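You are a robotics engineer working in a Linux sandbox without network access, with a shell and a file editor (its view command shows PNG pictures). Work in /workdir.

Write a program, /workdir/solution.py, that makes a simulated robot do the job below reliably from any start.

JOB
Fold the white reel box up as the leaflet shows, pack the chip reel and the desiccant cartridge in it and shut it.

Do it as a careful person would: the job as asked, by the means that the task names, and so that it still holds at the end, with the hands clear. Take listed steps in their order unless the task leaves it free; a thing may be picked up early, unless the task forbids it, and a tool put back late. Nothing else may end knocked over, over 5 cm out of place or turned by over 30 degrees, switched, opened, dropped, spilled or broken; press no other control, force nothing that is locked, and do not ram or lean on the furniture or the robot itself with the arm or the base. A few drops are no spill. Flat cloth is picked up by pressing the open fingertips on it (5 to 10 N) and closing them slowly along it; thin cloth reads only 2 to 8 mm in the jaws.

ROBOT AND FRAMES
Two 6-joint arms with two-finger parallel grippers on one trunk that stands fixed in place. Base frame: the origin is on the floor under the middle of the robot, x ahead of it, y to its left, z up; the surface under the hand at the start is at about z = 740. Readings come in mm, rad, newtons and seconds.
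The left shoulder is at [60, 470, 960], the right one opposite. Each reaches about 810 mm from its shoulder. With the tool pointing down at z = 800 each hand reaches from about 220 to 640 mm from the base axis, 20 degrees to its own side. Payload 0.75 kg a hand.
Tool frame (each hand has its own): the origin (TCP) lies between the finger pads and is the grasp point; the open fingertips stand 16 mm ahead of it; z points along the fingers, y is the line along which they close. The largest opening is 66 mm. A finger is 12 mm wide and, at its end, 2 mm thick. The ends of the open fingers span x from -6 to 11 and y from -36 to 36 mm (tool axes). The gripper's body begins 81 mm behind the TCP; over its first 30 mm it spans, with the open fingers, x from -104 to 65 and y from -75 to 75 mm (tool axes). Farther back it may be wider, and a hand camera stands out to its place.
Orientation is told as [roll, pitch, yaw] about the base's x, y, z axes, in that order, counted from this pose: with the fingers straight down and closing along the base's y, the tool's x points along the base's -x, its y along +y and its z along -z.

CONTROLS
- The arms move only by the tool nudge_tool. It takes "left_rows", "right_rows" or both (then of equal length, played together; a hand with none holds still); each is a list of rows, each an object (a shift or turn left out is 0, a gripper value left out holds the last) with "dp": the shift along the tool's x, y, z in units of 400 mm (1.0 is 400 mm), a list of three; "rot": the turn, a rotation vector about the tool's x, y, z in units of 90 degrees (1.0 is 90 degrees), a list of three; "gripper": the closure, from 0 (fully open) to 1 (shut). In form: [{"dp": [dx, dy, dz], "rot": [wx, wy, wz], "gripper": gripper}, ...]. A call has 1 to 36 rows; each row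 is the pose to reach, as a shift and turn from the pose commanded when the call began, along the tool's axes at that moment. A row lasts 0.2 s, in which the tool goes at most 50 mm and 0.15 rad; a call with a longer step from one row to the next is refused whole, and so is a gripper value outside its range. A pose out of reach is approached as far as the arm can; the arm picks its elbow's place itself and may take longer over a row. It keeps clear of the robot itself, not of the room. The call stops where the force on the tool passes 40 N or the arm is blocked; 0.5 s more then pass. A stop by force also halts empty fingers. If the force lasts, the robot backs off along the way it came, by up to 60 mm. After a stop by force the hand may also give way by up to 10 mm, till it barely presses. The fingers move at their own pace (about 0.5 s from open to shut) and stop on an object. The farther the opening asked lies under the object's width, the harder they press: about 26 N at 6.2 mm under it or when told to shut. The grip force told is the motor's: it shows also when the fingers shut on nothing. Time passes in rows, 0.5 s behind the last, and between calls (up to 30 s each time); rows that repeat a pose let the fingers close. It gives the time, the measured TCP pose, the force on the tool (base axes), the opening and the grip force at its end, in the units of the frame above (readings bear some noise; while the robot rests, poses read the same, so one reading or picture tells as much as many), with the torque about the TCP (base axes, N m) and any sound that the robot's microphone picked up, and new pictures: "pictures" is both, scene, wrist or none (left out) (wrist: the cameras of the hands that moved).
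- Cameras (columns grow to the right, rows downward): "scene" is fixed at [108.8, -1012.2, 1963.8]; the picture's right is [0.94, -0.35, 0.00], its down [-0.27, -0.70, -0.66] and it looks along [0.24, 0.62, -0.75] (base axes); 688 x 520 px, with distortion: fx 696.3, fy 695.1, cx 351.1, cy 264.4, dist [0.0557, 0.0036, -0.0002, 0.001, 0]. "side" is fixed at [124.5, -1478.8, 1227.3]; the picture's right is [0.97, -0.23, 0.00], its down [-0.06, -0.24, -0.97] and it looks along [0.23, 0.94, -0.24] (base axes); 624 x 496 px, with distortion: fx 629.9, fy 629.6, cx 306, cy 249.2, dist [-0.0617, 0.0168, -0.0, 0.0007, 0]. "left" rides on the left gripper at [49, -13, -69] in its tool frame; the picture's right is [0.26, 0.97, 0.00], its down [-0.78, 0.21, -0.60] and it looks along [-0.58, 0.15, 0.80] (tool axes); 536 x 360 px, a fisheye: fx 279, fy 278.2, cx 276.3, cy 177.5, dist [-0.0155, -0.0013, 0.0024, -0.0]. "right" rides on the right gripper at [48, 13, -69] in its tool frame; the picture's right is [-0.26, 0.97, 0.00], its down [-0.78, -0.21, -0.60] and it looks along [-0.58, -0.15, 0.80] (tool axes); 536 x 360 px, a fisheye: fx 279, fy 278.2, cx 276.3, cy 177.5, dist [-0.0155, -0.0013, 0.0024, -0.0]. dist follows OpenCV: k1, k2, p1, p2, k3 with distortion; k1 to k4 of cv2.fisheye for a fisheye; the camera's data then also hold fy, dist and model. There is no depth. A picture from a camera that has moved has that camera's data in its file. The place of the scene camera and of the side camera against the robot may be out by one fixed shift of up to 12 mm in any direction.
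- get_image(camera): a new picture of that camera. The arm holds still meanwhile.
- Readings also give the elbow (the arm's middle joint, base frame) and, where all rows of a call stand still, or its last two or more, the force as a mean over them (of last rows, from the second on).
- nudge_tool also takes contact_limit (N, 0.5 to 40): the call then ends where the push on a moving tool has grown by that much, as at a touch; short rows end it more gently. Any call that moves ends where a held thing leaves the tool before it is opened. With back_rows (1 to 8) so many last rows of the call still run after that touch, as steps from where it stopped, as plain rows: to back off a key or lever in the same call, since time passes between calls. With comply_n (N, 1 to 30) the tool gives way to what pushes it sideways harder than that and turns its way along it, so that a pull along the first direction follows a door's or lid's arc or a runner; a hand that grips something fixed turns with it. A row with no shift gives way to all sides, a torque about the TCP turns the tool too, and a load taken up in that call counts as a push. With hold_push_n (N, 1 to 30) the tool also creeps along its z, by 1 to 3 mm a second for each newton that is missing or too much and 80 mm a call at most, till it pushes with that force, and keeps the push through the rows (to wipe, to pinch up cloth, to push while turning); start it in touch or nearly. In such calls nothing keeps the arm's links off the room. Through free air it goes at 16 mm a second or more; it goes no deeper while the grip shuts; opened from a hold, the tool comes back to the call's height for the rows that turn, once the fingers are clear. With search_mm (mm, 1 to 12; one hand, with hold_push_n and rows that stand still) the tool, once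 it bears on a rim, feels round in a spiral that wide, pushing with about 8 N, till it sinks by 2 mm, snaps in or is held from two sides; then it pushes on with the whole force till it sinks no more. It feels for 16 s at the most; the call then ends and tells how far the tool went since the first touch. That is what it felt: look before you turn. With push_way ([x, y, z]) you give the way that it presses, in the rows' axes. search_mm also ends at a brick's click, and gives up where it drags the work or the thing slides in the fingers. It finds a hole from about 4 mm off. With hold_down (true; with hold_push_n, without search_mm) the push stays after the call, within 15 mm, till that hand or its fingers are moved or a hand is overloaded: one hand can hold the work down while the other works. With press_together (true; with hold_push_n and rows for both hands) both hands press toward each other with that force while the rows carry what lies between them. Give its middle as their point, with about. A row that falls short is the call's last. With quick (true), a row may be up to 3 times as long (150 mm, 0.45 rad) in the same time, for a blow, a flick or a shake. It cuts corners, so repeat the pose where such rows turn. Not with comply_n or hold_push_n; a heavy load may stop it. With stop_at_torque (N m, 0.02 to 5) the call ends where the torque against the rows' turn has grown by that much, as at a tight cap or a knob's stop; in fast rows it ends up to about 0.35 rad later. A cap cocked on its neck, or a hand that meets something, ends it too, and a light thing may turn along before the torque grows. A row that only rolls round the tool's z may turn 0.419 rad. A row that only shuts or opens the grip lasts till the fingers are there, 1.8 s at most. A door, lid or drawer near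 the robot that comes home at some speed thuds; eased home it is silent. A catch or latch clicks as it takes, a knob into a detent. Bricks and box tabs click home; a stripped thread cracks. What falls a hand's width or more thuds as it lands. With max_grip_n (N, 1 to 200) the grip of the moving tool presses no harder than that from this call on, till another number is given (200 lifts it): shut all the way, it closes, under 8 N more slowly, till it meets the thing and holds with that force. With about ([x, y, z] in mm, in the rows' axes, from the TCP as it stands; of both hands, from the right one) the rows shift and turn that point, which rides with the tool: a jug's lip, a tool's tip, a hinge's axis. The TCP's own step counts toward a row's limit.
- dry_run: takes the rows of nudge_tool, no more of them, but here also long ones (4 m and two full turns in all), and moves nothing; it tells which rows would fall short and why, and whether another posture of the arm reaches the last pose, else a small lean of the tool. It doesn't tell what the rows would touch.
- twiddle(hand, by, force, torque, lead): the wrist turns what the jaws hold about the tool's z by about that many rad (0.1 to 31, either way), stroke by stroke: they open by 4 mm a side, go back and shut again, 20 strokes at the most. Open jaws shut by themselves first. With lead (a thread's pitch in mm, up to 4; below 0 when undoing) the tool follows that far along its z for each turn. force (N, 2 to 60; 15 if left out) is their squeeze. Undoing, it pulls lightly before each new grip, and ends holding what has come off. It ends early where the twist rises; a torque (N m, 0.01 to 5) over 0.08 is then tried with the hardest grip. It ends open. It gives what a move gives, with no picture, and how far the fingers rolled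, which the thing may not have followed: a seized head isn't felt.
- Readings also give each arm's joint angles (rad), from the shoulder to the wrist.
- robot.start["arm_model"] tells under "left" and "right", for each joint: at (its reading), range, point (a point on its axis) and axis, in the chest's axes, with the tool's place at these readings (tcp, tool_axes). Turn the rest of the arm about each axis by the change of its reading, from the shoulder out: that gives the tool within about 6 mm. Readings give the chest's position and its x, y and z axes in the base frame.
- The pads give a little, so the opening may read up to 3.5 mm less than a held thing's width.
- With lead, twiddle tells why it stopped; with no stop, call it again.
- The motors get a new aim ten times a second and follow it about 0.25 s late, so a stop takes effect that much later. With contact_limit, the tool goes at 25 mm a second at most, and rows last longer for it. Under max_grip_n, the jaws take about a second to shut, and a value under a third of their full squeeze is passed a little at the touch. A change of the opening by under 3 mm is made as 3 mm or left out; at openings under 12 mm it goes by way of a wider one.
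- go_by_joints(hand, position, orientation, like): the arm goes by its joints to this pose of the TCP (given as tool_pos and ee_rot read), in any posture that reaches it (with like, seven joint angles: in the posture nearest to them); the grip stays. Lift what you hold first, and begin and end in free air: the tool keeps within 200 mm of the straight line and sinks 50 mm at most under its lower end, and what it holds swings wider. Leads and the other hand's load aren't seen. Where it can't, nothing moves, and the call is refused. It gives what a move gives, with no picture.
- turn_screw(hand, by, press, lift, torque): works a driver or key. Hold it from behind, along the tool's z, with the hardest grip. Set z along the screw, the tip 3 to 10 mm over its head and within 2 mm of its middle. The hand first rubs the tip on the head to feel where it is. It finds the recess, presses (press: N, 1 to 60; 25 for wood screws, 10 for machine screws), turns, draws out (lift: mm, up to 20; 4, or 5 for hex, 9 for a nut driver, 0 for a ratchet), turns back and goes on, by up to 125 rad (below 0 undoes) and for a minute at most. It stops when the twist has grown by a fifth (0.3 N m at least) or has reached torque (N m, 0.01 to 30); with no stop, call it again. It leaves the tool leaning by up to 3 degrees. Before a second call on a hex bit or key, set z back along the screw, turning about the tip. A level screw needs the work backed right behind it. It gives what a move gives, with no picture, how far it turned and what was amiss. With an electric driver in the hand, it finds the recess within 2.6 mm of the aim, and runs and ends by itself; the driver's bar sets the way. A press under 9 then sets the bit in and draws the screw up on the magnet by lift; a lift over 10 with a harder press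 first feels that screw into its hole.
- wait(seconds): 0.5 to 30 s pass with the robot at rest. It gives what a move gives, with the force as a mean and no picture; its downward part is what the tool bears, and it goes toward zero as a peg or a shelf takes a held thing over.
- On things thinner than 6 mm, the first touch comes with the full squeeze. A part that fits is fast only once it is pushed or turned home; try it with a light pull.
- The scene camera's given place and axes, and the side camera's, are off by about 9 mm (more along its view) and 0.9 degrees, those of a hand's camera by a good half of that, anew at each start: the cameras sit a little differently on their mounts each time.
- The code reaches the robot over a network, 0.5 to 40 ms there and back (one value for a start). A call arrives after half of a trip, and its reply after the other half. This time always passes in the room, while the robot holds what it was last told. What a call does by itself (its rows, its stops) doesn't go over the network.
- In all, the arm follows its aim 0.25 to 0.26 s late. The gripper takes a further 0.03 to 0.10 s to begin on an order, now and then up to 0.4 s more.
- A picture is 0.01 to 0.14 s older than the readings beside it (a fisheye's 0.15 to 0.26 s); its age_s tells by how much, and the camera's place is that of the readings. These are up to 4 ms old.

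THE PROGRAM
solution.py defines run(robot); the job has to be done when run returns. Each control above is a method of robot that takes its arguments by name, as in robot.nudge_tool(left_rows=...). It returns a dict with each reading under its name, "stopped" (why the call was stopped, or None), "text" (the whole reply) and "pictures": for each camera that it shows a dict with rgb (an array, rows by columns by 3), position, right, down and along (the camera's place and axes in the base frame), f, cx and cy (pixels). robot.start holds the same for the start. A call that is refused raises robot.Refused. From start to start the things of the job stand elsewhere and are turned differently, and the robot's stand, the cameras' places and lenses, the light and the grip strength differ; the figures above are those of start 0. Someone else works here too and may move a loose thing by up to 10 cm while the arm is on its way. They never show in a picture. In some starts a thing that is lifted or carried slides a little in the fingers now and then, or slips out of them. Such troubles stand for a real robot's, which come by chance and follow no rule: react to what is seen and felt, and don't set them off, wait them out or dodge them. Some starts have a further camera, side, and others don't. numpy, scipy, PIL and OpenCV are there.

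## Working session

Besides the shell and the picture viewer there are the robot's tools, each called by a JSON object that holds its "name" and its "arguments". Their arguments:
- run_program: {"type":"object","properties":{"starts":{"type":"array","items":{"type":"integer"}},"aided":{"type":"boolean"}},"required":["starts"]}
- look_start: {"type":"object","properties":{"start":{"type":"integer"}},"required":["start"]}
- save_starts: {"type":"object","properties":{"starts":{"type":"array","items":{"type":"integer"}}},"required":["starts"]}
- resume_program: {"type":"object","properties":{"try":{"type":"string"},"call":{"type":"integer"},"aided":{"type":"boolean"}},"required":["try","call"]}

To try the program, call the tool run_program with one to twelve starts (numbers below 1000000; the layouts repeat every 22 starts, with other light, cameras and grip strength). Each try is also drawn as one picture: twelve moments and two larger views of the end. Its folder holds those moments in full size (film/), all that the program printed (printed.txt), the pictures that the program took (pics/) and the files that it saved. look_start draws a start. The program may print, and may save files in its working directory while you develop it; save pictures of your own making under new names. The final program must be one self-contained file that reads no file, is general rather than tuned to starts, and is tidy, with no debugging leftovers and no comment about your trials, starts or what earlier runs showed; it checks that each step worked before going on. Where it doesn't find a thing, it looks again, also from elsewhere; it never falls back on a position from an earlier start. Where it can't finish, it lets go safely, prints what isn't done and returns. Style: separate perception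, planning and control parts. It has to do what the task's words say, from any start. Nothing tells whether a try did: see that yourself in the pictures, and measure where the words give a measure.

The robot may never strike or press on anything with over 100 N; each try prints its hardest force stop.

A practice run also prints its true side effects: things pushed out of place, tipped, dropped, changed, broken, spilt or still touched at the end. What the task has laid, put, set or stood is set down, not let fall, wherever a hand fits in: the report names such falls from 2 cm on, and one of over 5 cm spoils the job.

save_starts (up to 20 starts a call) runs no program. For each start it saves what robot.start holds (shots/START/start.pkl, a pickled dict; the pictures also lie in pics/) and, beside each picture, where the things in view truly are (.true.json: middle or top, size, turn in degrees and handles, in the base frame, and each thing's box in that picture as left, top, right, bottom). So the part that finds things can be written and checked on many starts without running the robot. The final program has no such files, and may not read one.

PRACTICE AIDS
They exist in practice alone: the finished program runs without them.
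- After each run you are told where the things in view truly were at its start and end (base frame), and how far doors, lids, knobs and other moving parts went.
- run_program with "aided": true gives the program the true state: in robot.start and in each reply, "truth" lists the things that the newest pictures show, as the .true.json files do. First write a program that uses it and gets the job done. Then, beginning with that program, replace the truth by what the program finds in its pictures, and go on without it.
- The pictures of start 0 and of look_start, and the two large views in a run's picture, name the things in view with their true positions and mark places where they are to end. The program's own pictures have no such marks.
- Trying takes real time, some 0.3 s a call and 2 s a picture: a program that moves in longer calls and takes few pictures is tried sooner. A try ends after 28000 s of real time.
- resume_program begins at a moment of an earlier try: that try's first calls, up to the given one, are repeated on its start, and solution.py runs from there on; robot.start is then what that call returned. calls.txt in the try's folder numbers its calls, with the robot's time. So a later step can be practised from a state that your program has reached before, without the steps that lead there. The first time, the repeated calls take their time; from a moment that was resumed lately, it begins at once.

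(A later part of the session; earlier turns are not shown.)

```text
truly, parts that move: white reel box left front ear turns from 90 (shut) to 0 (open) degrees: 0 at the start, -68 to 144.4 on the way, 89.6 at the end; white reel box left side turns from 90 (shut) to 0 (open) degrees: 0 at the start, 0 to 157.6 on the way, 89.8 at the end; white reel box wall top turns from 90 (shut) to 0 (open) degrees: -0 at the start, -0.1 to 98.5 on the way, 88.2 at the end; white reel box front wall turns from 90 (shut) to 0 (open) degrees: -0 at the start, -0.1 to 90.5 on the way, 89.4 at the end; white reel box inner wall turns from 90 (shut) to 0 (open) degrees: 0 at the start, 0 to 109.4 on the way, 91 at the end; white reel box lid flap turns from 90 (shut) to 0 (open) degrees: 0 at the start, -0.1 to 126.1 on the way, 85.7 at the end; white reel box left back ear turns from 90 (shut) to 0 (open) degrees: 0 at the start, -67.9 to 149.2 on the way, 89.5 at the end; white reel box right front ear turns from 90 (shut) to 0 (open) degrees: -0 at the start, -64.9 to 150 on the way, 89.6 at the end
The box is folded, packed and shut.

start 91: the program ran to its end; ended at 1911 s after 760 calls; force stops 0; side effects: none; picture: runs/138_start91/film.png
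truly, at the start (base frame, mm): white reel box middle [465.0, -149.0, 741.0], turned 11.0 degrees; chip reel middle [525.0, -423.0, 835.0], turned -7.0 degrees; white reel box inside top [465.0, -147.0, 743.0], turned 11.0 degrees; desiccant cartridge middle [531.0, 311.0, 748.0], turned 30.0 degrees; white reel box left front ear middle [362.0, -309.0, 741.0], turned to 0.0 degrees (shut 90.0, open 0.0); white reel box left lid wing middle [293.0, 96.0, 741.0], turned to 0.0 degrees (shut 90.0, open 0.0); white reel box left back ear middle [309.0, -40.0, 741.0], turned to 0.0 degrees (shut 90.0, open 0.0); white reel box left side middle [335.0, -174.0, 741.0], turned to 0.0 degrees (shut 90.0, open 0.0); white reel box front wall middle [491.0, -283.0, 741.0], turned to -0.0 degrees (shut 90.0, open 0.0); white reel box wall top middle [497.0, -312.0, 741.0], turned to -0.0 degrees (shut 90.0, open 0.0); white reel box lid middle [414.0, 116.0, 741.0], turned to 0.0 degrees (shut 90.0, open 0.0); white reel box inner wall middle [502.0, -340.0, 741.0], turned to 0.0 degrees (shut 90.0, open 0.0); white reel box back wall middle [439.0, -14.0, 741.0], turned to -0.0 degrees (shut 90.0, open 0.0); reel holder middle [524.0, -423.0, 761.0], turned -97.0 degrees; white reel box lid flap middle [389.0, 241.0, 741.0], turned to 0.0 degrees (shut 90.0, open 0.0); white reel box right front ear middle [621.0, -258.0, 741.0], turned to 0.0 degrees (shut 90.0, open 0.0)
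truly, at the end (base frame, mm): white reel box middle [403.0, -14.0, 741.0], turned 1.0 degrees; chip reel middle [407.0, -9.0, 752.0], turned -45.0 degrees; white reel box inside top [403.0, -13.0, 743.0], turned 1.0 degrees; desiccant cartridge middle [403.0, -15.0, 770.0], turned 91.0 degrees; reel holder middle [524.0, -423.0, 761.0], turned -97.0 degrees; white reel box wall top middle [406.0, -123.0, 793.0], turned to 87.4 degrees (shut 90.0, open 0.0); white reel box front wall middle [406.0, -126.0, 767.0], turned to 89.4 degrees (shut 90.0, open 0.0); white reel box inner wall middle [406.0, -119.0, 768.0], turned to 91.8 degrees (shut 90.0, open 0.0); white reel box left front ear middle [329.0, -125.0, 767.0], turned to 89.6 degrees (shut 90.0, open 0.0); white reel box lid flap middle [406.0, -115.0, 765.0], turned to 85.7 degrees (shut 90.0, open 0.0); white reel box back wall middle [401.0, 98.0, 767.0], turned to 87.7 degrees (shut 90.0, open 0.0); white reel box left back ear middle [323.0, 92.0, 767.0], turned to 89.5 degrees (shut 90.0, open 0.0); white reel box right back ear middle [478.0, 96.0, 767.0], turned to 89.5 degrees (shut 90.0, open 0.0)
truly, parts that move: white reel box left front ear turns from 90 (shut) to 0 (open) degrees: 0 at the start, -72.9 to 145.5 on the way, 89.6 at the end; white reel box left lid wing turns from 90 (shut) to 0 (open) degrees: 0 at the start, 0 to 157.9 on the way, 93.8 at the end; white reel box left back ear turns from 90 (shut) to 0 (open) degrees: 0 at the start, -72.8 to 146.9 on the way, 89.5 at the end; white reel box left side turns from 90 (shut) to 0 (open) degrees: 0 at the start, 0 to 159.1 on the way, 90.5 at the end; white reel box front wall turns from 90 (shut) to 0 (open) degrees: -0 at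 the start, -0 to 90.6 on the way, 89.4 at the end; white reel box wall top turns from 90 (shut) to 0 (open) degrees: -0 at the start, -0.1 to 98.3 on the way, 87.4 at the end; white reel box lid turns from 90 (shut) to 0 (open) degrees: 0 at the start, -5.7 to 94.1 on the way, 94.1 at the end; white reel box inner wall turns from 90 (shut) to 0 (open) degrees: 0 at the start, -0.1 to 110 on the way, 91.8 at the end
The box is folded, packed and shut.

start 93: the program ran to its end; ended at 1840 s after 728 calls; force stops 1, the hardest at 40 N; side effects: none; picture: runs/138_start93/film.png
truly, at the start (base frame, mm): white reel box middle [474.0, -44.0, 741.0], turned 18.0 degrees; chip reel middle [617.0, -295.0, 835.0], turned 28.0 degrees; white reel box inside top [473.0, -43.0, 743.0], turned 18.0 degrees; desiccant cartridge middle [329.0, 446.0, 748.0], turned -167.0 degrees; white reel box left back ear middle [305.0, 45.0, 741.0], turned to 0.0 degrees (shut 90.0, open 0.0); white reel box left lid wing middle [272.0, 177.0, 741.0], turned to 0.0 degrees (shut 90.0, open 0.0); white reel box back wall middle [431.0, 86.0, 741.0], turned to -0.0 degrees (shut 90.0, open 0.0); white reel box lid middle [390.0, 212.0, 741.0], turned to 0.0 degrees (shut 90.0, open 0.0); white reel box left side middle [348.0, -85.0, 741.0], turned to 0.0 degrees (shut 90.0, open 0.0); white reel box lid flap middle [350.0, 333.0, 741.0], turned to 0.0 degrees (shut 90.0, open 0.0); white reel box right lid wing middle [505.0, 253.0, 741.0], turned to 0.0 degrees (shut 90.0, open 0.0); white reel box right back ear middle [556.0, 127.0, 741.0], turned to 0.0 degrees (shut 90.0, open 0.0); white reel box right side middle [599.0, -3.0, 741.0], turned to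 0.0 degrees (shut 90.0, open 0.0); white reel box left front ear middle [391.0, -216.0, 741.0], turned to 0.0 degrees (shut 90.0, open 0.0); white reel box front wall middle [516.0, -175.0, 741.0], turned to -0.0 degrees (shut 90.0, open 0.0); white reel box wall top middle [525.0, -202.0, 741.0], turned to -0.0 degrees (shut 90.0, open 0.0)
truly, at the end (base frame, mm): white reel box middle [410.0, -11.0, 741.0], turned 2.0 degrees; chip reel middle [412.0, -11.0, 752.0], turned -59.0 degrees; white reel box inside top [410.0, -9.0, 743.0], turned 2.0 degrees; desiccant cartridge middle [408.0, -8.0, 770.0], turned -88.0 degrees; white reel box wall top middle [413.0, -119.0, 793.0], turned to 85.3 degrees (shut 90.0, open 0.0); white reel box front wall middle [414.0, -123.0, 767.0], turned to 89.5 degrees (shut 90.0, open 0.0); white reel box left front ear middle [336.0, -121.0, 767.0], turned to 89.6 degrees (shut 90.0, open 0.0); white reel box inner wall middle [413.0, -115.0, 768.0], turned to 93.9 degrees (shut 90.0, open 0.0); reel holder middle [615.0, -296.0, 761.0], turned -62.0 degrees; white reel box lid flap middle [413.0, -111.0, 765.0], turned to 85.7 degrees (shut 90.0, open 0.0); white reel box back wall middle [407.0, 102.0, 767.0], turned to 87.7 degrees (shut 90.0, open 0.0); white reel box right front ear middle [490.0, -117.0, 767.0], turned to 89.6 degrees (shut 90.0, open 0.0); white reel box left back ear middle [329.0, 96.0, 767.0], turned to 89.5 degrees (shut 90.0, open 0.0); white reel box right back ear middle [485.0, 100.0, 766.0], turned to 89.5 degrees (shut 90.0, open 0.0)
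truly, parts that move: white reel box left back ear turns from 90 (shut) to 0 (open) degrees: 0 at the start, -77 to 142.5 on the way, 89.5 at the end; white reel box left lid wing turns from 90 (shut) to 0 (open) degrees: 0 at the start, 0 to 154.6 on the way, 92 at the end; white reel box back wall turns from 90 (shut) to 0 (open) degrees: -0 at the start, -3.6 to 90.5 on the way, 87.7 at the end; white reel box lid turns from 90 (shut) to 0 (open) degrees: 0 at the start, -5.6 to 94.1 on the way, 94.1 at the end; white reel box left side turns from 90 (shut) to 0 (open) degrees: 0 at the start, 0 to 160.4 on the way, 89.7 at the end; white reel box lid flap turns from 90 (shut) to 0 (open) degrees: 0 at the start, -0.1 to 125.4 on the way, 85.7 at the end; white reel box right lid wing turns from 90 (shut) to 0 (open) degrees: 0 at the start, 0 to 159.4 on the way, 95 at the end; white reel box right back ear turns from 90 (shut) to 0 (open) degrees: 0 at the start, -70.9 to 149 on the way, 89.5 at the end
tucking the inner wall in: stopped in row 3 (right hand): the force on the tool passed its limit at 40 N (the readings are from after the stop); the commanded pose is now the measured one
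The box is folded, packed and shut.

start 95: the program ran to its end; ended at 1815 s after 733 calls; force stops 0; side effects: none; picture: runs/138_start95/film.png
truly, at the start (base frame, mm): white reel box middle [426.0, -142.0, 741.0], turned -9.0 degrees; chip reel middle [424.0, -453.0, 835.0], turned -19.0 degrees; white reel box inside top [426.0, -140.0, 743.0], turned -9.0 degrees; desiccant cartridge middle [624.0, 326.0, 748.0], turned -29.0 degrees; white reel box inner wall middle [396.0, -334.0, 741.0], turned to 0.0 degrees (shut 90.0, open 0.0); white reel box wall top middle [401.0, -306.0, 741.0], turned to -0.0 degrees (shut 90.0, open 0.0); reel holder middle [422.0, -453.0, 761.0], turned -109.0 degrees; white reel box front wall middle [405.0, -277.0, 741.0], turned to -0.0 degrees (shut 90.0, open 0.0); white reel box right front ear middle [535.0, -298.0, 741.0], turned to 0.0 degrees (shut 90.0, open 0.0); white reel box left front ear middle [275.0, -257.0, 741.0], turned to 0.0 degrees (shut 90.0, open 0.0); white reel box left lid wing middle [347.0, 147.0, 741.0], turned to 0.0 degrees (shut 90.0, open 0.0); white reel box left back ear middle [316.0, 14.0, 741.0], turned to 0.0 degrees (shut 90.0, open 0.0); white reel box lid middle [467.0, 124.0, 741.0], turned to 0.0 degrees (shut 90.0, open 0.0); white reel box back wall middle [447.0, -6.0, 741.0], turned to -0.0 degrees (shut 90.0, open 0.0); white reel box right side middle [557.0, -162.0, 741.0], turned to 0.0 degrees (shut 90.0, open 0.0); white reel box left side middle [295.0, -122.0, 741.0], turned to 0.0 degrees (shut 90.0, open 0.0)
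truly, at the end (base frame, mm): white reel box middle [409.0, -11.0, 741.0], turned 1.0 degrees; chip reel middle [410.0, -12.0, 752.0], turned -42.0 degrees; white reel box inside top [409.0, -9.0, 743.0], turned 1.0 degrees; desiccant cartridge middle [409.0, -8.0, 770.0], turned 92.0 degrees; reel holder middle [422.0, -453.0, 761.0], turned -109.0 degrees; white reel box wall top middle [411.0, -120.0, 793.0], turned to 87.2 degrees (shut 90.0, open 0.0); white reel box front wall middle [411.0, -123.0, 767.0], turned to 89.4 degrees (shut 90.0, open 0.0); white reel box left front ear middle [334.0, -121.0, 767.0], turned to 89.6 degrees (shut 90.0, open 0.0); white reel box inner wall middle [411.0, -116.0, 768.0], turned to 92.0 degrees (shut 90.0, open 0.0); white reel box lid flap middle [411.0, -111.0, 765.0], turned to 85.7 degrees (shut 90.0, open 0.0); white reel box back wall middle [407.0, 102.0, 767.0], turned to 87.7 degrees (shut 90.0, open 0.0); white reel box left back ear middle [329.0, 96.0, 767.0], turned to 89.5 degrees (shut 90.0, open 0.0); white reel box right back ear middle [484.0, 99.0, 766.0], turned to 89.5 degrees (shut 90.0, open 0.0)
truly, parts that move: white reel box inner wall turns from 90 (shut) to 0 (open) degrees: 0 at the start, 0 to 109.7 on the way, 92 at the end; white reel box wall top turns from 90 (shut) to 0 (open) degrees: -0 at the start, -0.1 to 98 on the way, 87.2 at the end; white reel box front wall turns from 90 (shut) to 0 (open) degrees: -0 at the start, -0 to 90.7 on the way, 89.4 at the end; white reel box right front ear turns from 90 (shut) to 0 (open) degrees: 0 at the start, -69.4 to 148.1 on the way, 89.6 at the end; white reel box left front ear turns from 90 (shut) to 0 (open) degrees: 0 at the start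, -64.8 to 153.4 on the way, 89.6 at the end; white reel box left lid wing turns from 90 (shut) to 0 (open) degrees: 0 at the start, 0 to 162.3 on the way, 96.7 at the end; white reel box left back ear turns from 90 (shut) to 0 (open) degrees: 0 at the start, -64.8 to 142.3 on the way, 89.5 at the end; white reel box lid turns from 90 (shut) to 0 (open) degrees: 0 at the start, -4.8 to 94.1 on the way, 94.1 at the end
rolling the front wall in: a pose was out of reach
The box is folded, packed and shut.

start 100: the program ran to its end; ended at 1674 s after 682 calls; force stops 0; side effects: none; picture: runs/138_start100/film.png
truly, at the start (base frame, mm): white reel box middle [364.0, 3.0, 741.0], turned 21.0 degrees; chip reel middle [539.0, -321.0, 835.0], turned 21.0 degrees; white reel box inside top [364.0, 5.0, 743.0], turned 21.0 degrees; desiccant cartridge middle [492.0, 321.0, 748.0], turned -155.0 degrees; white reel box back wall middle [316.0, 131.0, 741.0], turned to -0.0 degrees (shut 90.0, open 0.0); white reel box right back ear middle [439.0, 178.0, 741.0], turned to 0.0 degrees (shut 90.0, open 0.0); white reel box left back ear middle [193.0, 84.0, 741.0], turned to 0.0 degrees (shut 90.0, open 0.0); white reel box lid middle [269.0, 255.0, 741.0], turned to 0.0 degrees (shut 90.0, open 0.0); white reel box right side middle [488.0, 50.0, 741.0], turned to 0.0 degrees (shut 90.0, open 0.0); white reel box left side middle [241.0, -44.0, 741.0], turned to 0.0 degrees (shut 90.0, open 0.0); white reel box right lid wing middle [382.0, 301.0, 741.0], turned to 0.0 degrees (shut 90.0, open 0.0); white reel box left lid wing middle [153.0, 215.0, 741.0], turned to 0.0 degrees (shut 90.0, open 0.0); white reel box front wall middle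 [413.0, -125.0, 741.0], turned to -0.0 degrees (shut 90.0, open 0.0); white reel box wall top middle [423.0, -152.0, 741.0], turned to -0.0 degrees (shut 90.0, open 0.0); white reel box right front ear middle [537.0, -79.0, 741.0], turned to -0.0 degrees (shut 90.0, open 0.0); white reel box lid flap middle [224.0, 374.0, 741.0], turned to 0.0 degrees (shut 90.0, open 0.0)
truly, at the end (base frame, mm): white reel box middle [410.0, -33.0, 741.0], turned 2.0 degrees; chip reel middle [410.0, -31.0, 752.0], turned -41.0 degrees; white reel box inside top [410.0, -31.0, 743.0], turned 2.0 degrees; desiccant cartridge middle [410.0, -32.0, 770.0], turned 123.0 degrees; reel holder middle [538.0, -321.0, 761.0], turned -69.0 degrees; white reel box wall top middle [414.0, -141.0, 793.0], turned to 87.8 degrees (shut 90.0, open 0.0); white reel box front wall middle [414.0, -144.0, 767.0], turned to 89.4 degrees (shut 90.0, open 0.0); white reel box left front ear middle [337.0, -144.0, 767.0], turned to 89.6 degrees (shut 90.0, open 0.0); white reel box inner wall middle [414.0, -137.0, 768.0], turned to 91.4 degrees (shut 90.0, open 0.0); white reel box lid flap middle [414.0, -133.0, 765.0], turned to 85.7 degrees (shut 90.0, open 0.0); white reel box back wall middle [405.0, 80.0, 767.0], turned to 87.6 degrees (shut 90.0, open 0.0); white reel box left back ear middle [328.0, 73.0, 767.0], turned to 89.5 degrees (shut 90.0, open 0.0); white reel box right back ear middle [483.0, 79.0, 767.0], turned to 89.5 degrees (shut 90.0, open 0.0); white reel box lid middle [409.0, -26.0, 789.0], turned to 94.1 degrees (shut 90.0, open 0.0)
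truly, parts that move: white reel box back wall turns from 90 (shut) to 0 (open) degrees: -0 at the start, -3.6 to 90.5 on the way, 87.6 at the end; white reel box right back ear turns from 90 (shut) to 0 (open) degrees: 0 at the start, -63.2 to 143.1 on the way, 89.5 at the end; white reel box left back ear turns from 90 (shut) to 0 (open) degrees: 0 at the start, -44 to 144.5 on the way, 89.5 at the end; white reel box lid turns from 90 (shut) to 0 (open) degrees: 0 at the start, -5.6 to 94.1 on the way, 94.1 at the end; white reel box right side turns from 90 (shut) to 0 (open) degrees: 0 at the start, 0 to 157.6 on the way, 89.9 at the end; white reel box left side turns from 90 (shut) to 0 (open) degrees: 0 at the start, 0 to 150.5 on the way, 90.2 at the end; white reel box right lid wing turns from 90 (shut) to 0 (open) degrees: 0 at the start, 0 to 157.6 on the way, 93.7 at the end; white reel box left lid wing turns from 90 (shut) to 0 (open) degrees: 0 at the start, 0 to 153.8 on the way, 91.4 at the end
The box is folded, packed and shut.

start 101: the program ran to its end; ended at 2138 s after 838 calls; force stops 1, the hardest at 40 N; side effects: none; picture: runs/138_start101/film.png
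truly, at the start (base frame, mm): white reel box middle [427.0, 291.0, 741.0], turned 146.0 degrees; chip reel middle [529.0, -282.0, 835.0], turned -10.0 degrees; white reel box inside top [426.0, 289.0, 743.0], turned 146.0 degrees; desiccant cartridge middle [467.0, 600.0, 748.0], turned -151.0 degrees; white reel box lid middle [278.0, 66.0, 741.0], turned to 0.0 degrees (shut 90.0, open 0.0); white reel box lid flap middle [208.0, -40.0, 741.0], turned to 0.0 degrees (shut 90.0, open 0.0); white reel box left lid wing middle [378.0, -4.0, 741.0], turned to 0.0 degrees (shut 90.0, open 0.0); white reel box right lid wing middle [174.0, 131.0, 741.0], turned to 0.0 degrees (shut 90.0, open 0.0); white reel box back wall middle [351.0, 176.0, 741.0], turned to -0.0 degrees (shut 90.0, open 0.0); white reel box right front ear middle [393.0, 478.0, 741.0], turned to 0.0 degrees (shut 90.0, open 0.0); white reel box left back ear middle [461.0, 104.0, 741.0], turned to 0.0 degrees (shut 90.0, open 0.0); white reel box right side middle [317.0, 364.0, 741.0], turned to 0.0 degrees (shut 90.0, open 0.0); white reel box right back ear middle [241.0, 250.0, 741.0], turned to 0.0 degrees (shut 90.0, open 0.0); white reel box front wall middle [503.0, 405.0, 741.0], turned to -0.0 degrees (shut 90.0, open 0.0); white reel box wall top middle [519.0, 429.0, 741.0], turned to -0.0 degrees (shut 90.0, open 0.0); white reel box inner wall middle [534.0, 453.0, 741.0], turned to 0.0 degrees (shut 90.0, open 0.0)
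truly, at the end (base frame, mm): white reel box middle [330.0, -61.0, 741.0], turned 178.0 degrees; chip reel middle [331.0, -68.0, 752.0], turned 134.0 degrees; white reel box inside top [330.0, -63.0, 743.0], turned 178.0 degrees; desiccant cartridge middle [331.0, -62.0, 770.0], turned -92.0 degrees; reel holder middle [527.0, -282.0, 761.0], turned -100.0 degrees; white reel box left back ear middle [403.0, -172.0, 767.0], turned to 89.5 degrees (shut 90.0, open 0.0); white reel box back wall middle [325.0, -173.0, 767.0], turned to 87.7 degrees (shut 90.0, open 0.0); white reel box right back ear middle [248.0, -166.0, 767.0], turned to 89.5 degrees (shut 90.0, open 0.0); white reel box lid middle [330.0, -68.0, 789.0], turned to 94.1 degrees (shut 90.0, open 0.0); white reel box left lid wing middle [429.0, -69.0, 769.0], turned to 98.2 degrees (shut 90.0, open 0.0); white reel box wall top middle [335.0, 48.0, 793.0], turned to 86.6 degrees (shut 90.0, open 0.0); white reel box left side middle [436.0, -65.0, 767.0], turned to 90.8 degrees (shut 90.0, open 0.0); white reel box front wall middle [335.0, 51.0, 767.0], turned to 89.5 degrees (shut 90.0, open 0.0)
truly, parts that move: white reel box lid turns from 90 (shut) to 0 (open) degrees: 0 at the start, -2.5 to 94.2 on the way, 94.1 at the end; white reel box lid flap turns from 90 (shut) to 0 (open) degrees: 0 at the start, 0 to 121.5 on the way, 85.7 at the end; white reel box left lid wing turns from 90 (shut) to 0 (open) degrees: 0 at the start, 0 to 164.9 on the way, 98.2 at the end; white reel box right lid wing turns from 90 (shut) to 0 (open) degrees: 0 at the start, 0 to 156.5 on the way, 93.3 at the end; white reel box back wall turns from 90 (shut) to 0 (open) degrees: -0 at the start, -3.8 to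 90.5 on the way, 87.7 at the end; white reel box right front ear turns from 90 (shut) to 0 (open) degrees: 0 at the start, -57.2 to 143.8 on the way, 89.6 at the end; white reel box left back ear turns from 90 (shut) to 0 (open) degrees: 0 at the start, -70.4 to 149.4 on the way, 89.5 at the end; white reel box right side turns from 90 (shut) to 0 (open) degrees: 0 at the start, 0 to 154.2 on the way, 90.9 at the end
rolling the front wall in: stopped in row 10 (right hand): the force on the tool passed its limit at 40 N (the readings are from after the stop); the commanded pose is now the measured one
The box is folded, packed and shut.

start 102: the program ran to its end; ended at 1893 s after 783 calls; force stops 0; side effects: none; picture: runs/138_start102/film.png
truly, at the start (base frame, mm): white reel box middle [421.0, -126.0, 741.0], turned 24.0 degrees; chip reel middle [582.0, -443.0, 835.0], turned 31.0 degrees; white reel box inside top [420.0, -125.0, 743.0], turned 24.0 degrees; desiccant cartridge middle [267.0, 421.0, 748.0], turned 91.0 degrees; white reel box back wall middle [366.0, -1.0, 741.0], turned to -0.0 degrees (shut 90.0, open 0.0); white reel box lid middle [312.0, 120.0, 741.0], turned to 0.0 degrees (shut 90.0, open 0.0); white reel box right back ear middle [487.0, 52.0, 741.0], turned to 0.0 degrees (shut 90.0, open 0.0); white reel box right lid wing middle [423.0, 173.0, 741.0], turned to 0.0 degrees (shut 90.0, open 0.0); white reel box left back ear middle [245.0, -54.0, 741.0], turned to 0.0 degrees (shut 90.0, open 0.0); white reel box left lid wing middle [199.0, 74.0, 741.0], turned to 0.0 degrees (shut 90.0, open 0.0); white reel box lid flap middle [261.0, 237.0, 741.0], turned to 0.0 degrees (shut 90.0, open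 0.0); white reel box right side middle [542.0, -73.0, 741.0], turned to 0.0 degrees (shut 90.0, open 0.0); white reel box left side middle [300.0, -180.0, 741.0], turned to 0.0 degrees (shut 90.0, open 0.0); box leaflet middle [718.0, -44.0, 873.0], turned -85.0 degrees; white reel box front wall middle [476.0, -252.0, 741.0], turned to -0.0 degrees (shut 90.0, open 0.0); white reel box right front ear middle [597.0, -199.0, 741.0], turned to -0.0 degrees (shut 90.0, open 0.0)
truly, at the end (base frame, mm): white reel box middle [409.0, -11.0, 741.0], turned 0.0 degrees; chip reel middle [410.0, -4.0, 752.0], turned -43.0 degrees; white reel box inside top [409.0, -9.0, 743.0], turned 0.0 degrees; desiccant cartridge middle [267.0, 421.0, 748.0], turned 91.0 degrees; white reel box lid flap middle [411.0, 297.0, 935.0], turned to 56.0 degrees (shut 90.0, open 0.0); white reel box lid middle [410.0, 222.0, 842.0], turned to 7.8 degrees (shut 90.0, open 0.0); white reel box left lid wing middle [309.0, 211.0, 860.0], turned to 92.7 degrees (shut 90.0, open 0.0); white reel box right lid wing middle [511.0, 210.0, 860.0], turned to 92.8 degrees (shut 90.0, open 0.0); white reel box wall top middle [408.0, -119.0, 793.0], turned to 85.4 degrees (shut 90.0, open 0.0); reel holder middle [581.0, -444.0, 761.0], turned -59.0 degrees; white reel box front wall middle [408.0, -122.0, 767.0], turned to 89.5 degrees (shut 90.0, open 0.0); white reel box inner wall middle [408.0, -115.0, 768.0], turned to 93.8 degrees (shut 90.0, open 0.0); white reel box left front ear middle [331.0, -119.0, 766.0], turned to 89.6 degrees (shut 90.0, open 0.0); white reel box right front ear middle [485.0, -119.0, 767.0], turned to 89.6 degrees (shut 90.0, open 0.0); white reel box back wall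 middle [410.0, 122.0, 756.0], turned to 34.5 degrees (shut 90.0, open 0.0); white reel box left back ear middle [332.0, 99.0, 766.0], turned to 89.0 degrees (shut 90.0, open 0.0)
truly, parts that move: white reel box back wall turns from 90 (shut) to 0 (open) degrees: -0 at the start, -3.6 to 90.5 on the way, 34.5 at the end; white reel box lid turns from 90 (shut) to 0 (open) degrees: 0 at the start, -5.5 to 23.4 on the way, 7.8 at the end; white reel box right back ear turns from 90 (shut) to 0 (open) degrees: 0 at the start, -61.8 to 145.9 on the way, 86.4 at the end; white reel box right lid wing turns from 90 (shut) to 0 (open) degrees: 0 at the start, 0 to 155.2 on the way, 92.8 at the end; white reel box left back ear turns from 90 (shut) to 0 (open) degrees: 0 at the start, -76.4 to 150.9 on the way, 89 at the end; white reel box left lid wing turns from 90 (shut) to 0 (open) degrees: 0 at the start, 0 to 155.3 on the way, 92.7 at the end; white reel box lid flap turns from 90 (shut) to 0 (open) degrees: 0 at the start, 0 to 123.3 on the way, 56 at the end; white reel box right side turns from 90 (shut) to 0 (open) degrees: 0 at the start, 0 to 155.6 on the way, 90.5 at the end
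putting the cartridge aside: the cartridge is out of reach
packing the cartridge: the cartridge is out of reach
packing the cartridge: the cartridge is out of reach
packing the cartridge: the cartridge is out of reach
Stopped, since the cartridge does not lie in the box. Not done: pack the cartridge, shut the box.

start 107: the program ran to its end; ended at 1576 s after 655 calls; force stops 7, the hardest at 40 N; side effects: none; picture: runs/138_start107/film.png
truly, at the start (base frame, mm): white reel box middle [406.0, -68.0, 741.0], turned 6.0 degrees; chip reel middle [649.0, -297.0, 835.0], turned -12.0 degrees; white reel box inside top [406.0, -67.0, 743.0], turned 6.0 degrees; desiccant cartridge middle [415.0, 452.0, 748.0], turned -67.0 degrees; white reel box left lid wing middle [255.0, 190.0, 741.0], turned to 0.0 degrees (shut 90.0, open 0.0); white reel box left back ear middle [260.0, 54.0, 741.0], turned to 0.0 degrees (shut 90.0, open 0.0); white reel box lid middle [377.0, 199.0, 741.0], turned to 0.0 degrees (shut 90.0, open 0.0); white reel box back wall middle [392.0, 68.0, 741.0], turned to -0.0 degrees (shut 90.0, open 0.0); white reel box left side middle [275.0, -82.0, 741.0], turned to 0.0 degrees (shut 90.0, open 0.0); white reel box lid flap middle [364.0, 326.0, 741.0], turned to 0.0 degrees (shut 90.0, open 0.0); white reel box right lid wing middle [499.0, 216.0, 741.0], turned to 0.0 degrees (shut 90.0, open 0.0); white reel box right back ear middle [523.0, 82.0, 741.0], turned to 0.0 degrees (shut 90.0, open 0.0)
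truly, at the end (base frame, mm): white reel box middle [440.0, 9.0, 742.0], turned -18.0 degrees; chip reel middle [649.0, -297.0, 835.0], turned -12.0 degrees; white reel box inside top [441.0, 11.0, 743.0], turned -18.0 degrees; desiccant cartridge middle [424.0, 559.0, 748.0], turned 180.0 degrees; white reel box left lid wing middle [408.0, 306.0, 742.0], turned to 1.2 degrees (shut 90.0, open 0.0); white reel box inner wall middle [399.0, -117.0, 810.0], turned to 8.2 degrees (shut 90.0, open 0.0); white reel box lid middle [523.0, 265.0, 741.0], turned to 0.0 degrees (shut 90.0, open 0.0); white reel box lid flap middle [562.0, 387.0, 742.0], turned to 0.2 degrees (shut 90.0, open 0.0); white reel box wall top middle [396.0, -127.0, 784.0], turned to 56.0 degrees (shut 90.0, open 0.0); white reel box left back ear middle [401.0, 138.0, 766.0], turned to 85.3 degrees (shut 90.0, open 0.0); white reel box front wall middle [401.0, -113.0, 761.0], turned to 49.7 degrees (shut 90.0, open 0.0); white reel box right front ear middle [481.0, -113.0, 766.0], turned to 98.9 degrees (shut 90.0, open 0.0); white reel box back wall middle [482.0, 140.0, 741.0], turned to -0.0 degrees (shut 90.0, open 0.0); reel holder middle [648.0, -297.0, 761.0], turned -102.0 degrees; white reel box left front ear middle [334.0, -71.0, 766.0], turned to 89.2 degrees (shut 90.0, open 0.0); white reel box right lid wing middle [640.0, 231.0, 742.0], turned to 1.2 degrees (shut 90.0, open 0.0)
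truly, parts that move: white reel box left lid wing turns from 90 (shut) to 0 (open) degrees: 0 at the start, 0 to 2.2 on the way, 1.2 at the end; white reel box left back ear turns from 90 (shut) to 0 (open) degrees: 0 at the start, -70.5 to 144.7 on the way, 85.3 at the end; white reel box lid turns from 90 (shut) to 0 (open) degrees: 0 at the start, -2.1 to 2.6 on the way, 0 at the end; white reel box back wall turns from 90 (shut) to 0 (open) degrees: -0 at the start, -3.6 to 9.7 on the way, -0 at the end; white reel box left side turns from 90 (shut) to 0 (open) degrees: 0 at the start, 0 to 158.4 on the way, 91.9 at the end; white reel box lid flap turns from 90 (shut) to 0 (open) degrees: 0 at the start, 0 to 0.2 on the way, 0.2 at the end; white reel box right lid wing turns from 90 (shut) to 0 (open) degrees: 0 at the start, 0 to 1.4 on the way, 1.2 at the end; white reel box right back ear turns from 90 (shut) to 0 (open) degrees: 0 at the start, -72.1 to 148.9 on the way, 87.5 at the end
folding front ear+: stopped in row 10 (left hand): the force on the tool passed its limit at 40 N (the readings are from after the stop); the commanded pose is now the measured one
tucking the inner wall in: stopped in row 3 (right hand): the force on the tool passed its limit at 40 N (the readings are from after the stop); the commanded pose is now the measured one
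tucking the inner wall in: stopped in row 4 (right hand): the force on the tool passed its limit at 40 N (the readings are from after the stop); the commanded pose is now the measured one
tucking the inner wall in: stopped in row 3 (right hand): the force on the tool passed its limit at 40 N (the readings are from after the stop); the commanded pose is now the measured one
tucking the inner wall in: stopped in row 3 (right hand): the force on the tool passed its limit at 40 N (the readings are from after the stop); the commanded pose is now the measured one
tucking the inner wall in: stopped in row 3 (right hand): the force on the tool passed its limit at 40 N (the readings are from after the stop); the commanded pose is now the measured one
tucking the inner wall in: stopped in row 3 (right hand): the force on the tool passed its limit at 40 N (the readings are from after the stop); the commanded pose is now the measured one
Stopped, since rolling the front wall in did not work. Not done: roll the front wall in, fold the wings and the flap, raise the back wall, pack the reel, pack the cartridge, shut the box.

start 98: the program ran to its end; ended at 1710 s after 693 calls; force stops 0; side effects: none; picture: runs/138_start98/film.png
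truly, at the start (base frame, mm): white reel box middle [459.0, -57.0, 741.0], turned 27.0 degrees; chip reel middle [416.0, -447.0, 835.0], turned -31.0 degrees; white reel box inside top [459.0, -56.0, 743.0], turned 27.0 degrees; desiccant cartridge middle [516.0, 396.0, 748.0], turned -98.0 degrees; white reel box left side middle [341.0, -117.0, 741.0], turned to 0.0 degrees (shut 90.0, open 0.0); white reel box left front ear middle [403.0, -239.0, 741.0], turned to 0.0 degrees (shut 90.0, open 0.0); white reel box left lid wing middle [228.0, 132.0, 741.0], turned to 0.0 degrees (shut 90.0, open 0.0); white reel box left back ear middle [280.0, 6.0, 741.0], turned to 0.0 degrees (shut 90.0, open 0.0); white reel box lid middle [339.0, 183.0, 741.0], turned to 0.0 degrees (shut 90.0, open 0.0); white reel box back wall middle [398.0, 65.0, 741.0], turned to -0.0 degrees (shut 90.0, open 0.0); white reel box front wall middle [521.0, -180.0, 741.0], turned to -0.0 degrees (shut 90.0, open 0.0); white reel box wall top middle [534.0, -206.0, 741.0], turned to -0.0 degrees (shut 90.0, open 0.0); white reel box inner wall middle [546.0, -231.0, 741.0], turned to 0.0 degrees (shut 90.0, open 0.0); white reel box lid flap middle [282.0, 298.0, 741.0], turned to 0.0 degrees (shut 90.0, open 0.0); white reel box right lid wing middle [447.0, 241.0, 741.0], turned to 0.0 degrees (shut 90.0, open 0.0); white reel box right back ear middle [516.0, 124.0, 741.0], turned to 0.0 degrees (shut 90.0, open 0.0)
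truly, at the end (base frame, mm): white reel box middle [409.0, -6.0, 741.0], turned 1.0 degrees; chip reel middle [414.0, -5.0, 752.0], turned -45.0 degrees; white reel box inside top [409.0, -5.0, 743.0], turned 1.0 degrees; desiccant cartridge middle [410.0, -7.0, 770.0], turned -89.0 degrees; reel holder middle [414.0, -446.0, 761.0], turned -121.0 degrees; white reel box wall top middle [411.0, -115.0, 793.0], turned to 88.7 degrees (shut 90.0, open 0.0); white reel box front wall middle [411.0, -118.0, 767.0], turned to 89.4 degrees (shut 90.0, open 0.0); white reel box inner wall middle [411.0, -111.0, 768.0], turned to 90.5 degrees (shut 90.0, open 0.0); white reel box left front ear middle [333.0, -116.0, 767.0], turned to 89.6 degrees (shut 90.0, open 0.0); white reel box lid flap middle [411.0, -107.0, 765.0], turned to 85.8 degrees (shut 90.0, open 0.0); white reel box back wall middle [408.0, 106.0, 767.0], turned to 87.7 degrees (shut 90.0, open 0.0); white reel box right front ear middle [488.0, -114.0, 767.0], turned to 89.6 degrees (shut 90.0, open 0.0); white reel box left back ear middle [330.0, 101.0, 767.0], turned to 89.5 degrees (shut 90.0, open 0.0); white reel box right back ear middle [485.0, 103.0, 767.0], turned to 89.5 degrees (shut 90.0, open 0.0)
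truly, parts that move: white reel box left side turns from 90 (shut) to 0 (open) degrees: 0 at the start, 0 to 152.6 on the way, 89.6 at the end; white reel box left front ear turns from 90 (shut) to 0 (open) degrees: 0 at the start, -51.8 to 150.1 on the way, 89.6 at the end; white reel box left lid wing turns from 90 (shut) to 0 (open) degrees: 0 at the start, 0 to 159.3 on the way, 94.9 at the end; white reel box left back ear turns from 90 (shut) to 0 (open) degrees: 0 at the start, -51.7 to 142.4 on the way, 89.5 at the end; white reel box lid turns from 90 (shut) to 0 (open) degrees: 0 at the start, -4 to 94 on the way, 94 at the end; white reel box back wall turns from 90 (shut) to 0 (open) degrees: -0 at the start, -3.6 to 90.5 on the way, 87.7 at the end; white reel box front wall turns from 90 (shut) to 0 (open) degrees: -0 at the start, -0 to 90.5 on the way, 89.4 at the end; white reel box wall top turns from 90 (shut) to 0 (open) degrees: -0 at the start, -0.1 to 98.8 on the way, 88.7 at the end
The box is folded, packed and shut.

start 105: the program ran to its end; ended at 1885 s after 748 calls; force stops 0; side effects: none; picture: runs/138_start105/film.png
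truly, at the start (base frame, mm): white reel box middle [413.0, 61.0, 741.0], turned -21.0 degrees; chip reel middle [626.0, -257.0, 835.0], turned 32.0 degrees; white reel box inside top [414.0, 63.0, 743.0], turned -21.0 degrees; desiccant cartridge middle [373.0, 518.0, 748.0], turned 145.0 degrees; white reel box left back ear middle [339.0, 236.0, 741.0], turned to 0.0 degrees (shut 90.0, open 0.0); white reel box back wall middle [462.0, 189.0, 741.0], turned to -0.0 degrees (shut 90.0, open 0.0); white reel box left lid wing middle [396.0, 360.0, 741.0], turned to 0.0 degrees (shut 90.0, open 0.0); white reel box left side middle [290.0, 108.0, 741.0], turned to 0.0 degrees (shut 90.0, open 0.0); white reel box lid middle [509.0, 312.0, 741.0], turned to 0.0 degrees (shut 90.0, open 0.0); white reel box right back ear middle [585.0, 142.0, 741.0], turned to 0.0 degrees (shut 90.0, open 0.0); white reel box left front ear middle [241.0, -20.0, 741.0], turned to -0.0 degrees (shut 90.0, open 0.0); white reel box right lid wing middle [625.0, 272.0, 741.0], turned to 0.0 degrees (shut 90.0, open 0.0); white reel box lid flap middle [555.0, 432.0, 741.0], turned to 0.0 degrees (shut 90.0, open 0.0); white reel box right side middle [537.0, 14.0, 741.0], turned to 0.0 degrees (shut 90.0, open 0.0); white reel box front wall middle [364.0, -67.0, 741.0], turned to -0.0 degrees (shut 90.0, open 0.0)
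truly, at the end (base frame, mm): white reel box middle [415.0, -10.0, 741.0], turned 0.0 degrees; chip reel middle [421.0, 4.0, 752.0], turned -56.0 degrees; white reel box inside top [415.0, -8.0, 743.0], turned 0.0 degrees; desiccant cartridge middle [415.0, -8.0, 770.0], turned -90.0 degrees; white reel box wall top middle [415.0, -119.0, 793.0], turned to 87.5 degrees (shut 90.0, open 0.0); white reel box front wall middle [415.0, -122.0, 767.0], turned to 89.5 degrees (shut 90.0, open 0.0); white reel box inner wall middle [415.0, -115.0, 768.0], turned to 91.7 degrees (shut 90.0, open 0.0); white reel box left front ear middle [339.0, -119.0, 766.0], turned to 89.6 degrees (shut 90.0, open 0.0); white reel box lid flap middle [415.0, -110.0, 765.0], turned to 85.7 degrees (shut 90.0, open 0.0); white reel box back wall middle [415.0, 103.0, 767.0], turned to 87.7 degrees (shut 90.0, open 0.0); white reel box right front ear middle [492.0, -118.0, 766.0], turned to 89.6 degrees (shut 90.0, open 0.0); white reel box left back ear middle [337.0, 98.0, 766.0], turned to 89.5 degrees (shut 90.0, open 0.0); reel holder middle [624.0, -258.0, 761.0], turned -58.0 degrees; white reel box right back ear middle [492.0, 99.0, 766.0], turned to 89.5 degrees (shut 90.0, open 0.0)
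truly, parts that move: white reel box left back ear turns from 90 (shut) to 0 (open) degrees: 0 at the start, -27.9 to 150.7 on the way, 89.5 at the end; white reel box back wall turns from 90 (shut) to 0 (open) degrees: -0 at the start, -3.6 to 90.5 on the way, 87.7 at the end; white reel box left lid wing turns from 90 (shut) to 0 (open) degrees: 0 at the start, 0 to 163.6 on the way, 97.6 at the end; white reel box left side turns from 90 (shut) to 0 (open) degrees: 0 at the start, 0 to 146.5 on the way, 91.1 at the end; white reel box lid turns from 90 (shut) to 0 (open) degrees: 0 at the start, -2.1 to 94.1 on the way, 94.1 at the end; white reel box right back ear turns from 90 (shut) to 0 (open) degrees: 0 at the start, -71.3 to 148.4 on the way, 89.5 at the end; white reel box left front ear turns from 90 (shut) to 0 (open) degrees: -0 at the start, -27.9 to 150 on the way, 89.6 at the end; white reel box right lid wing turns from 90 (shut) to 0 (open) degrees: 0 at the start, 0 to 158.7 on the way, 94.6 at the end
The box is folded, packed and shut.
```

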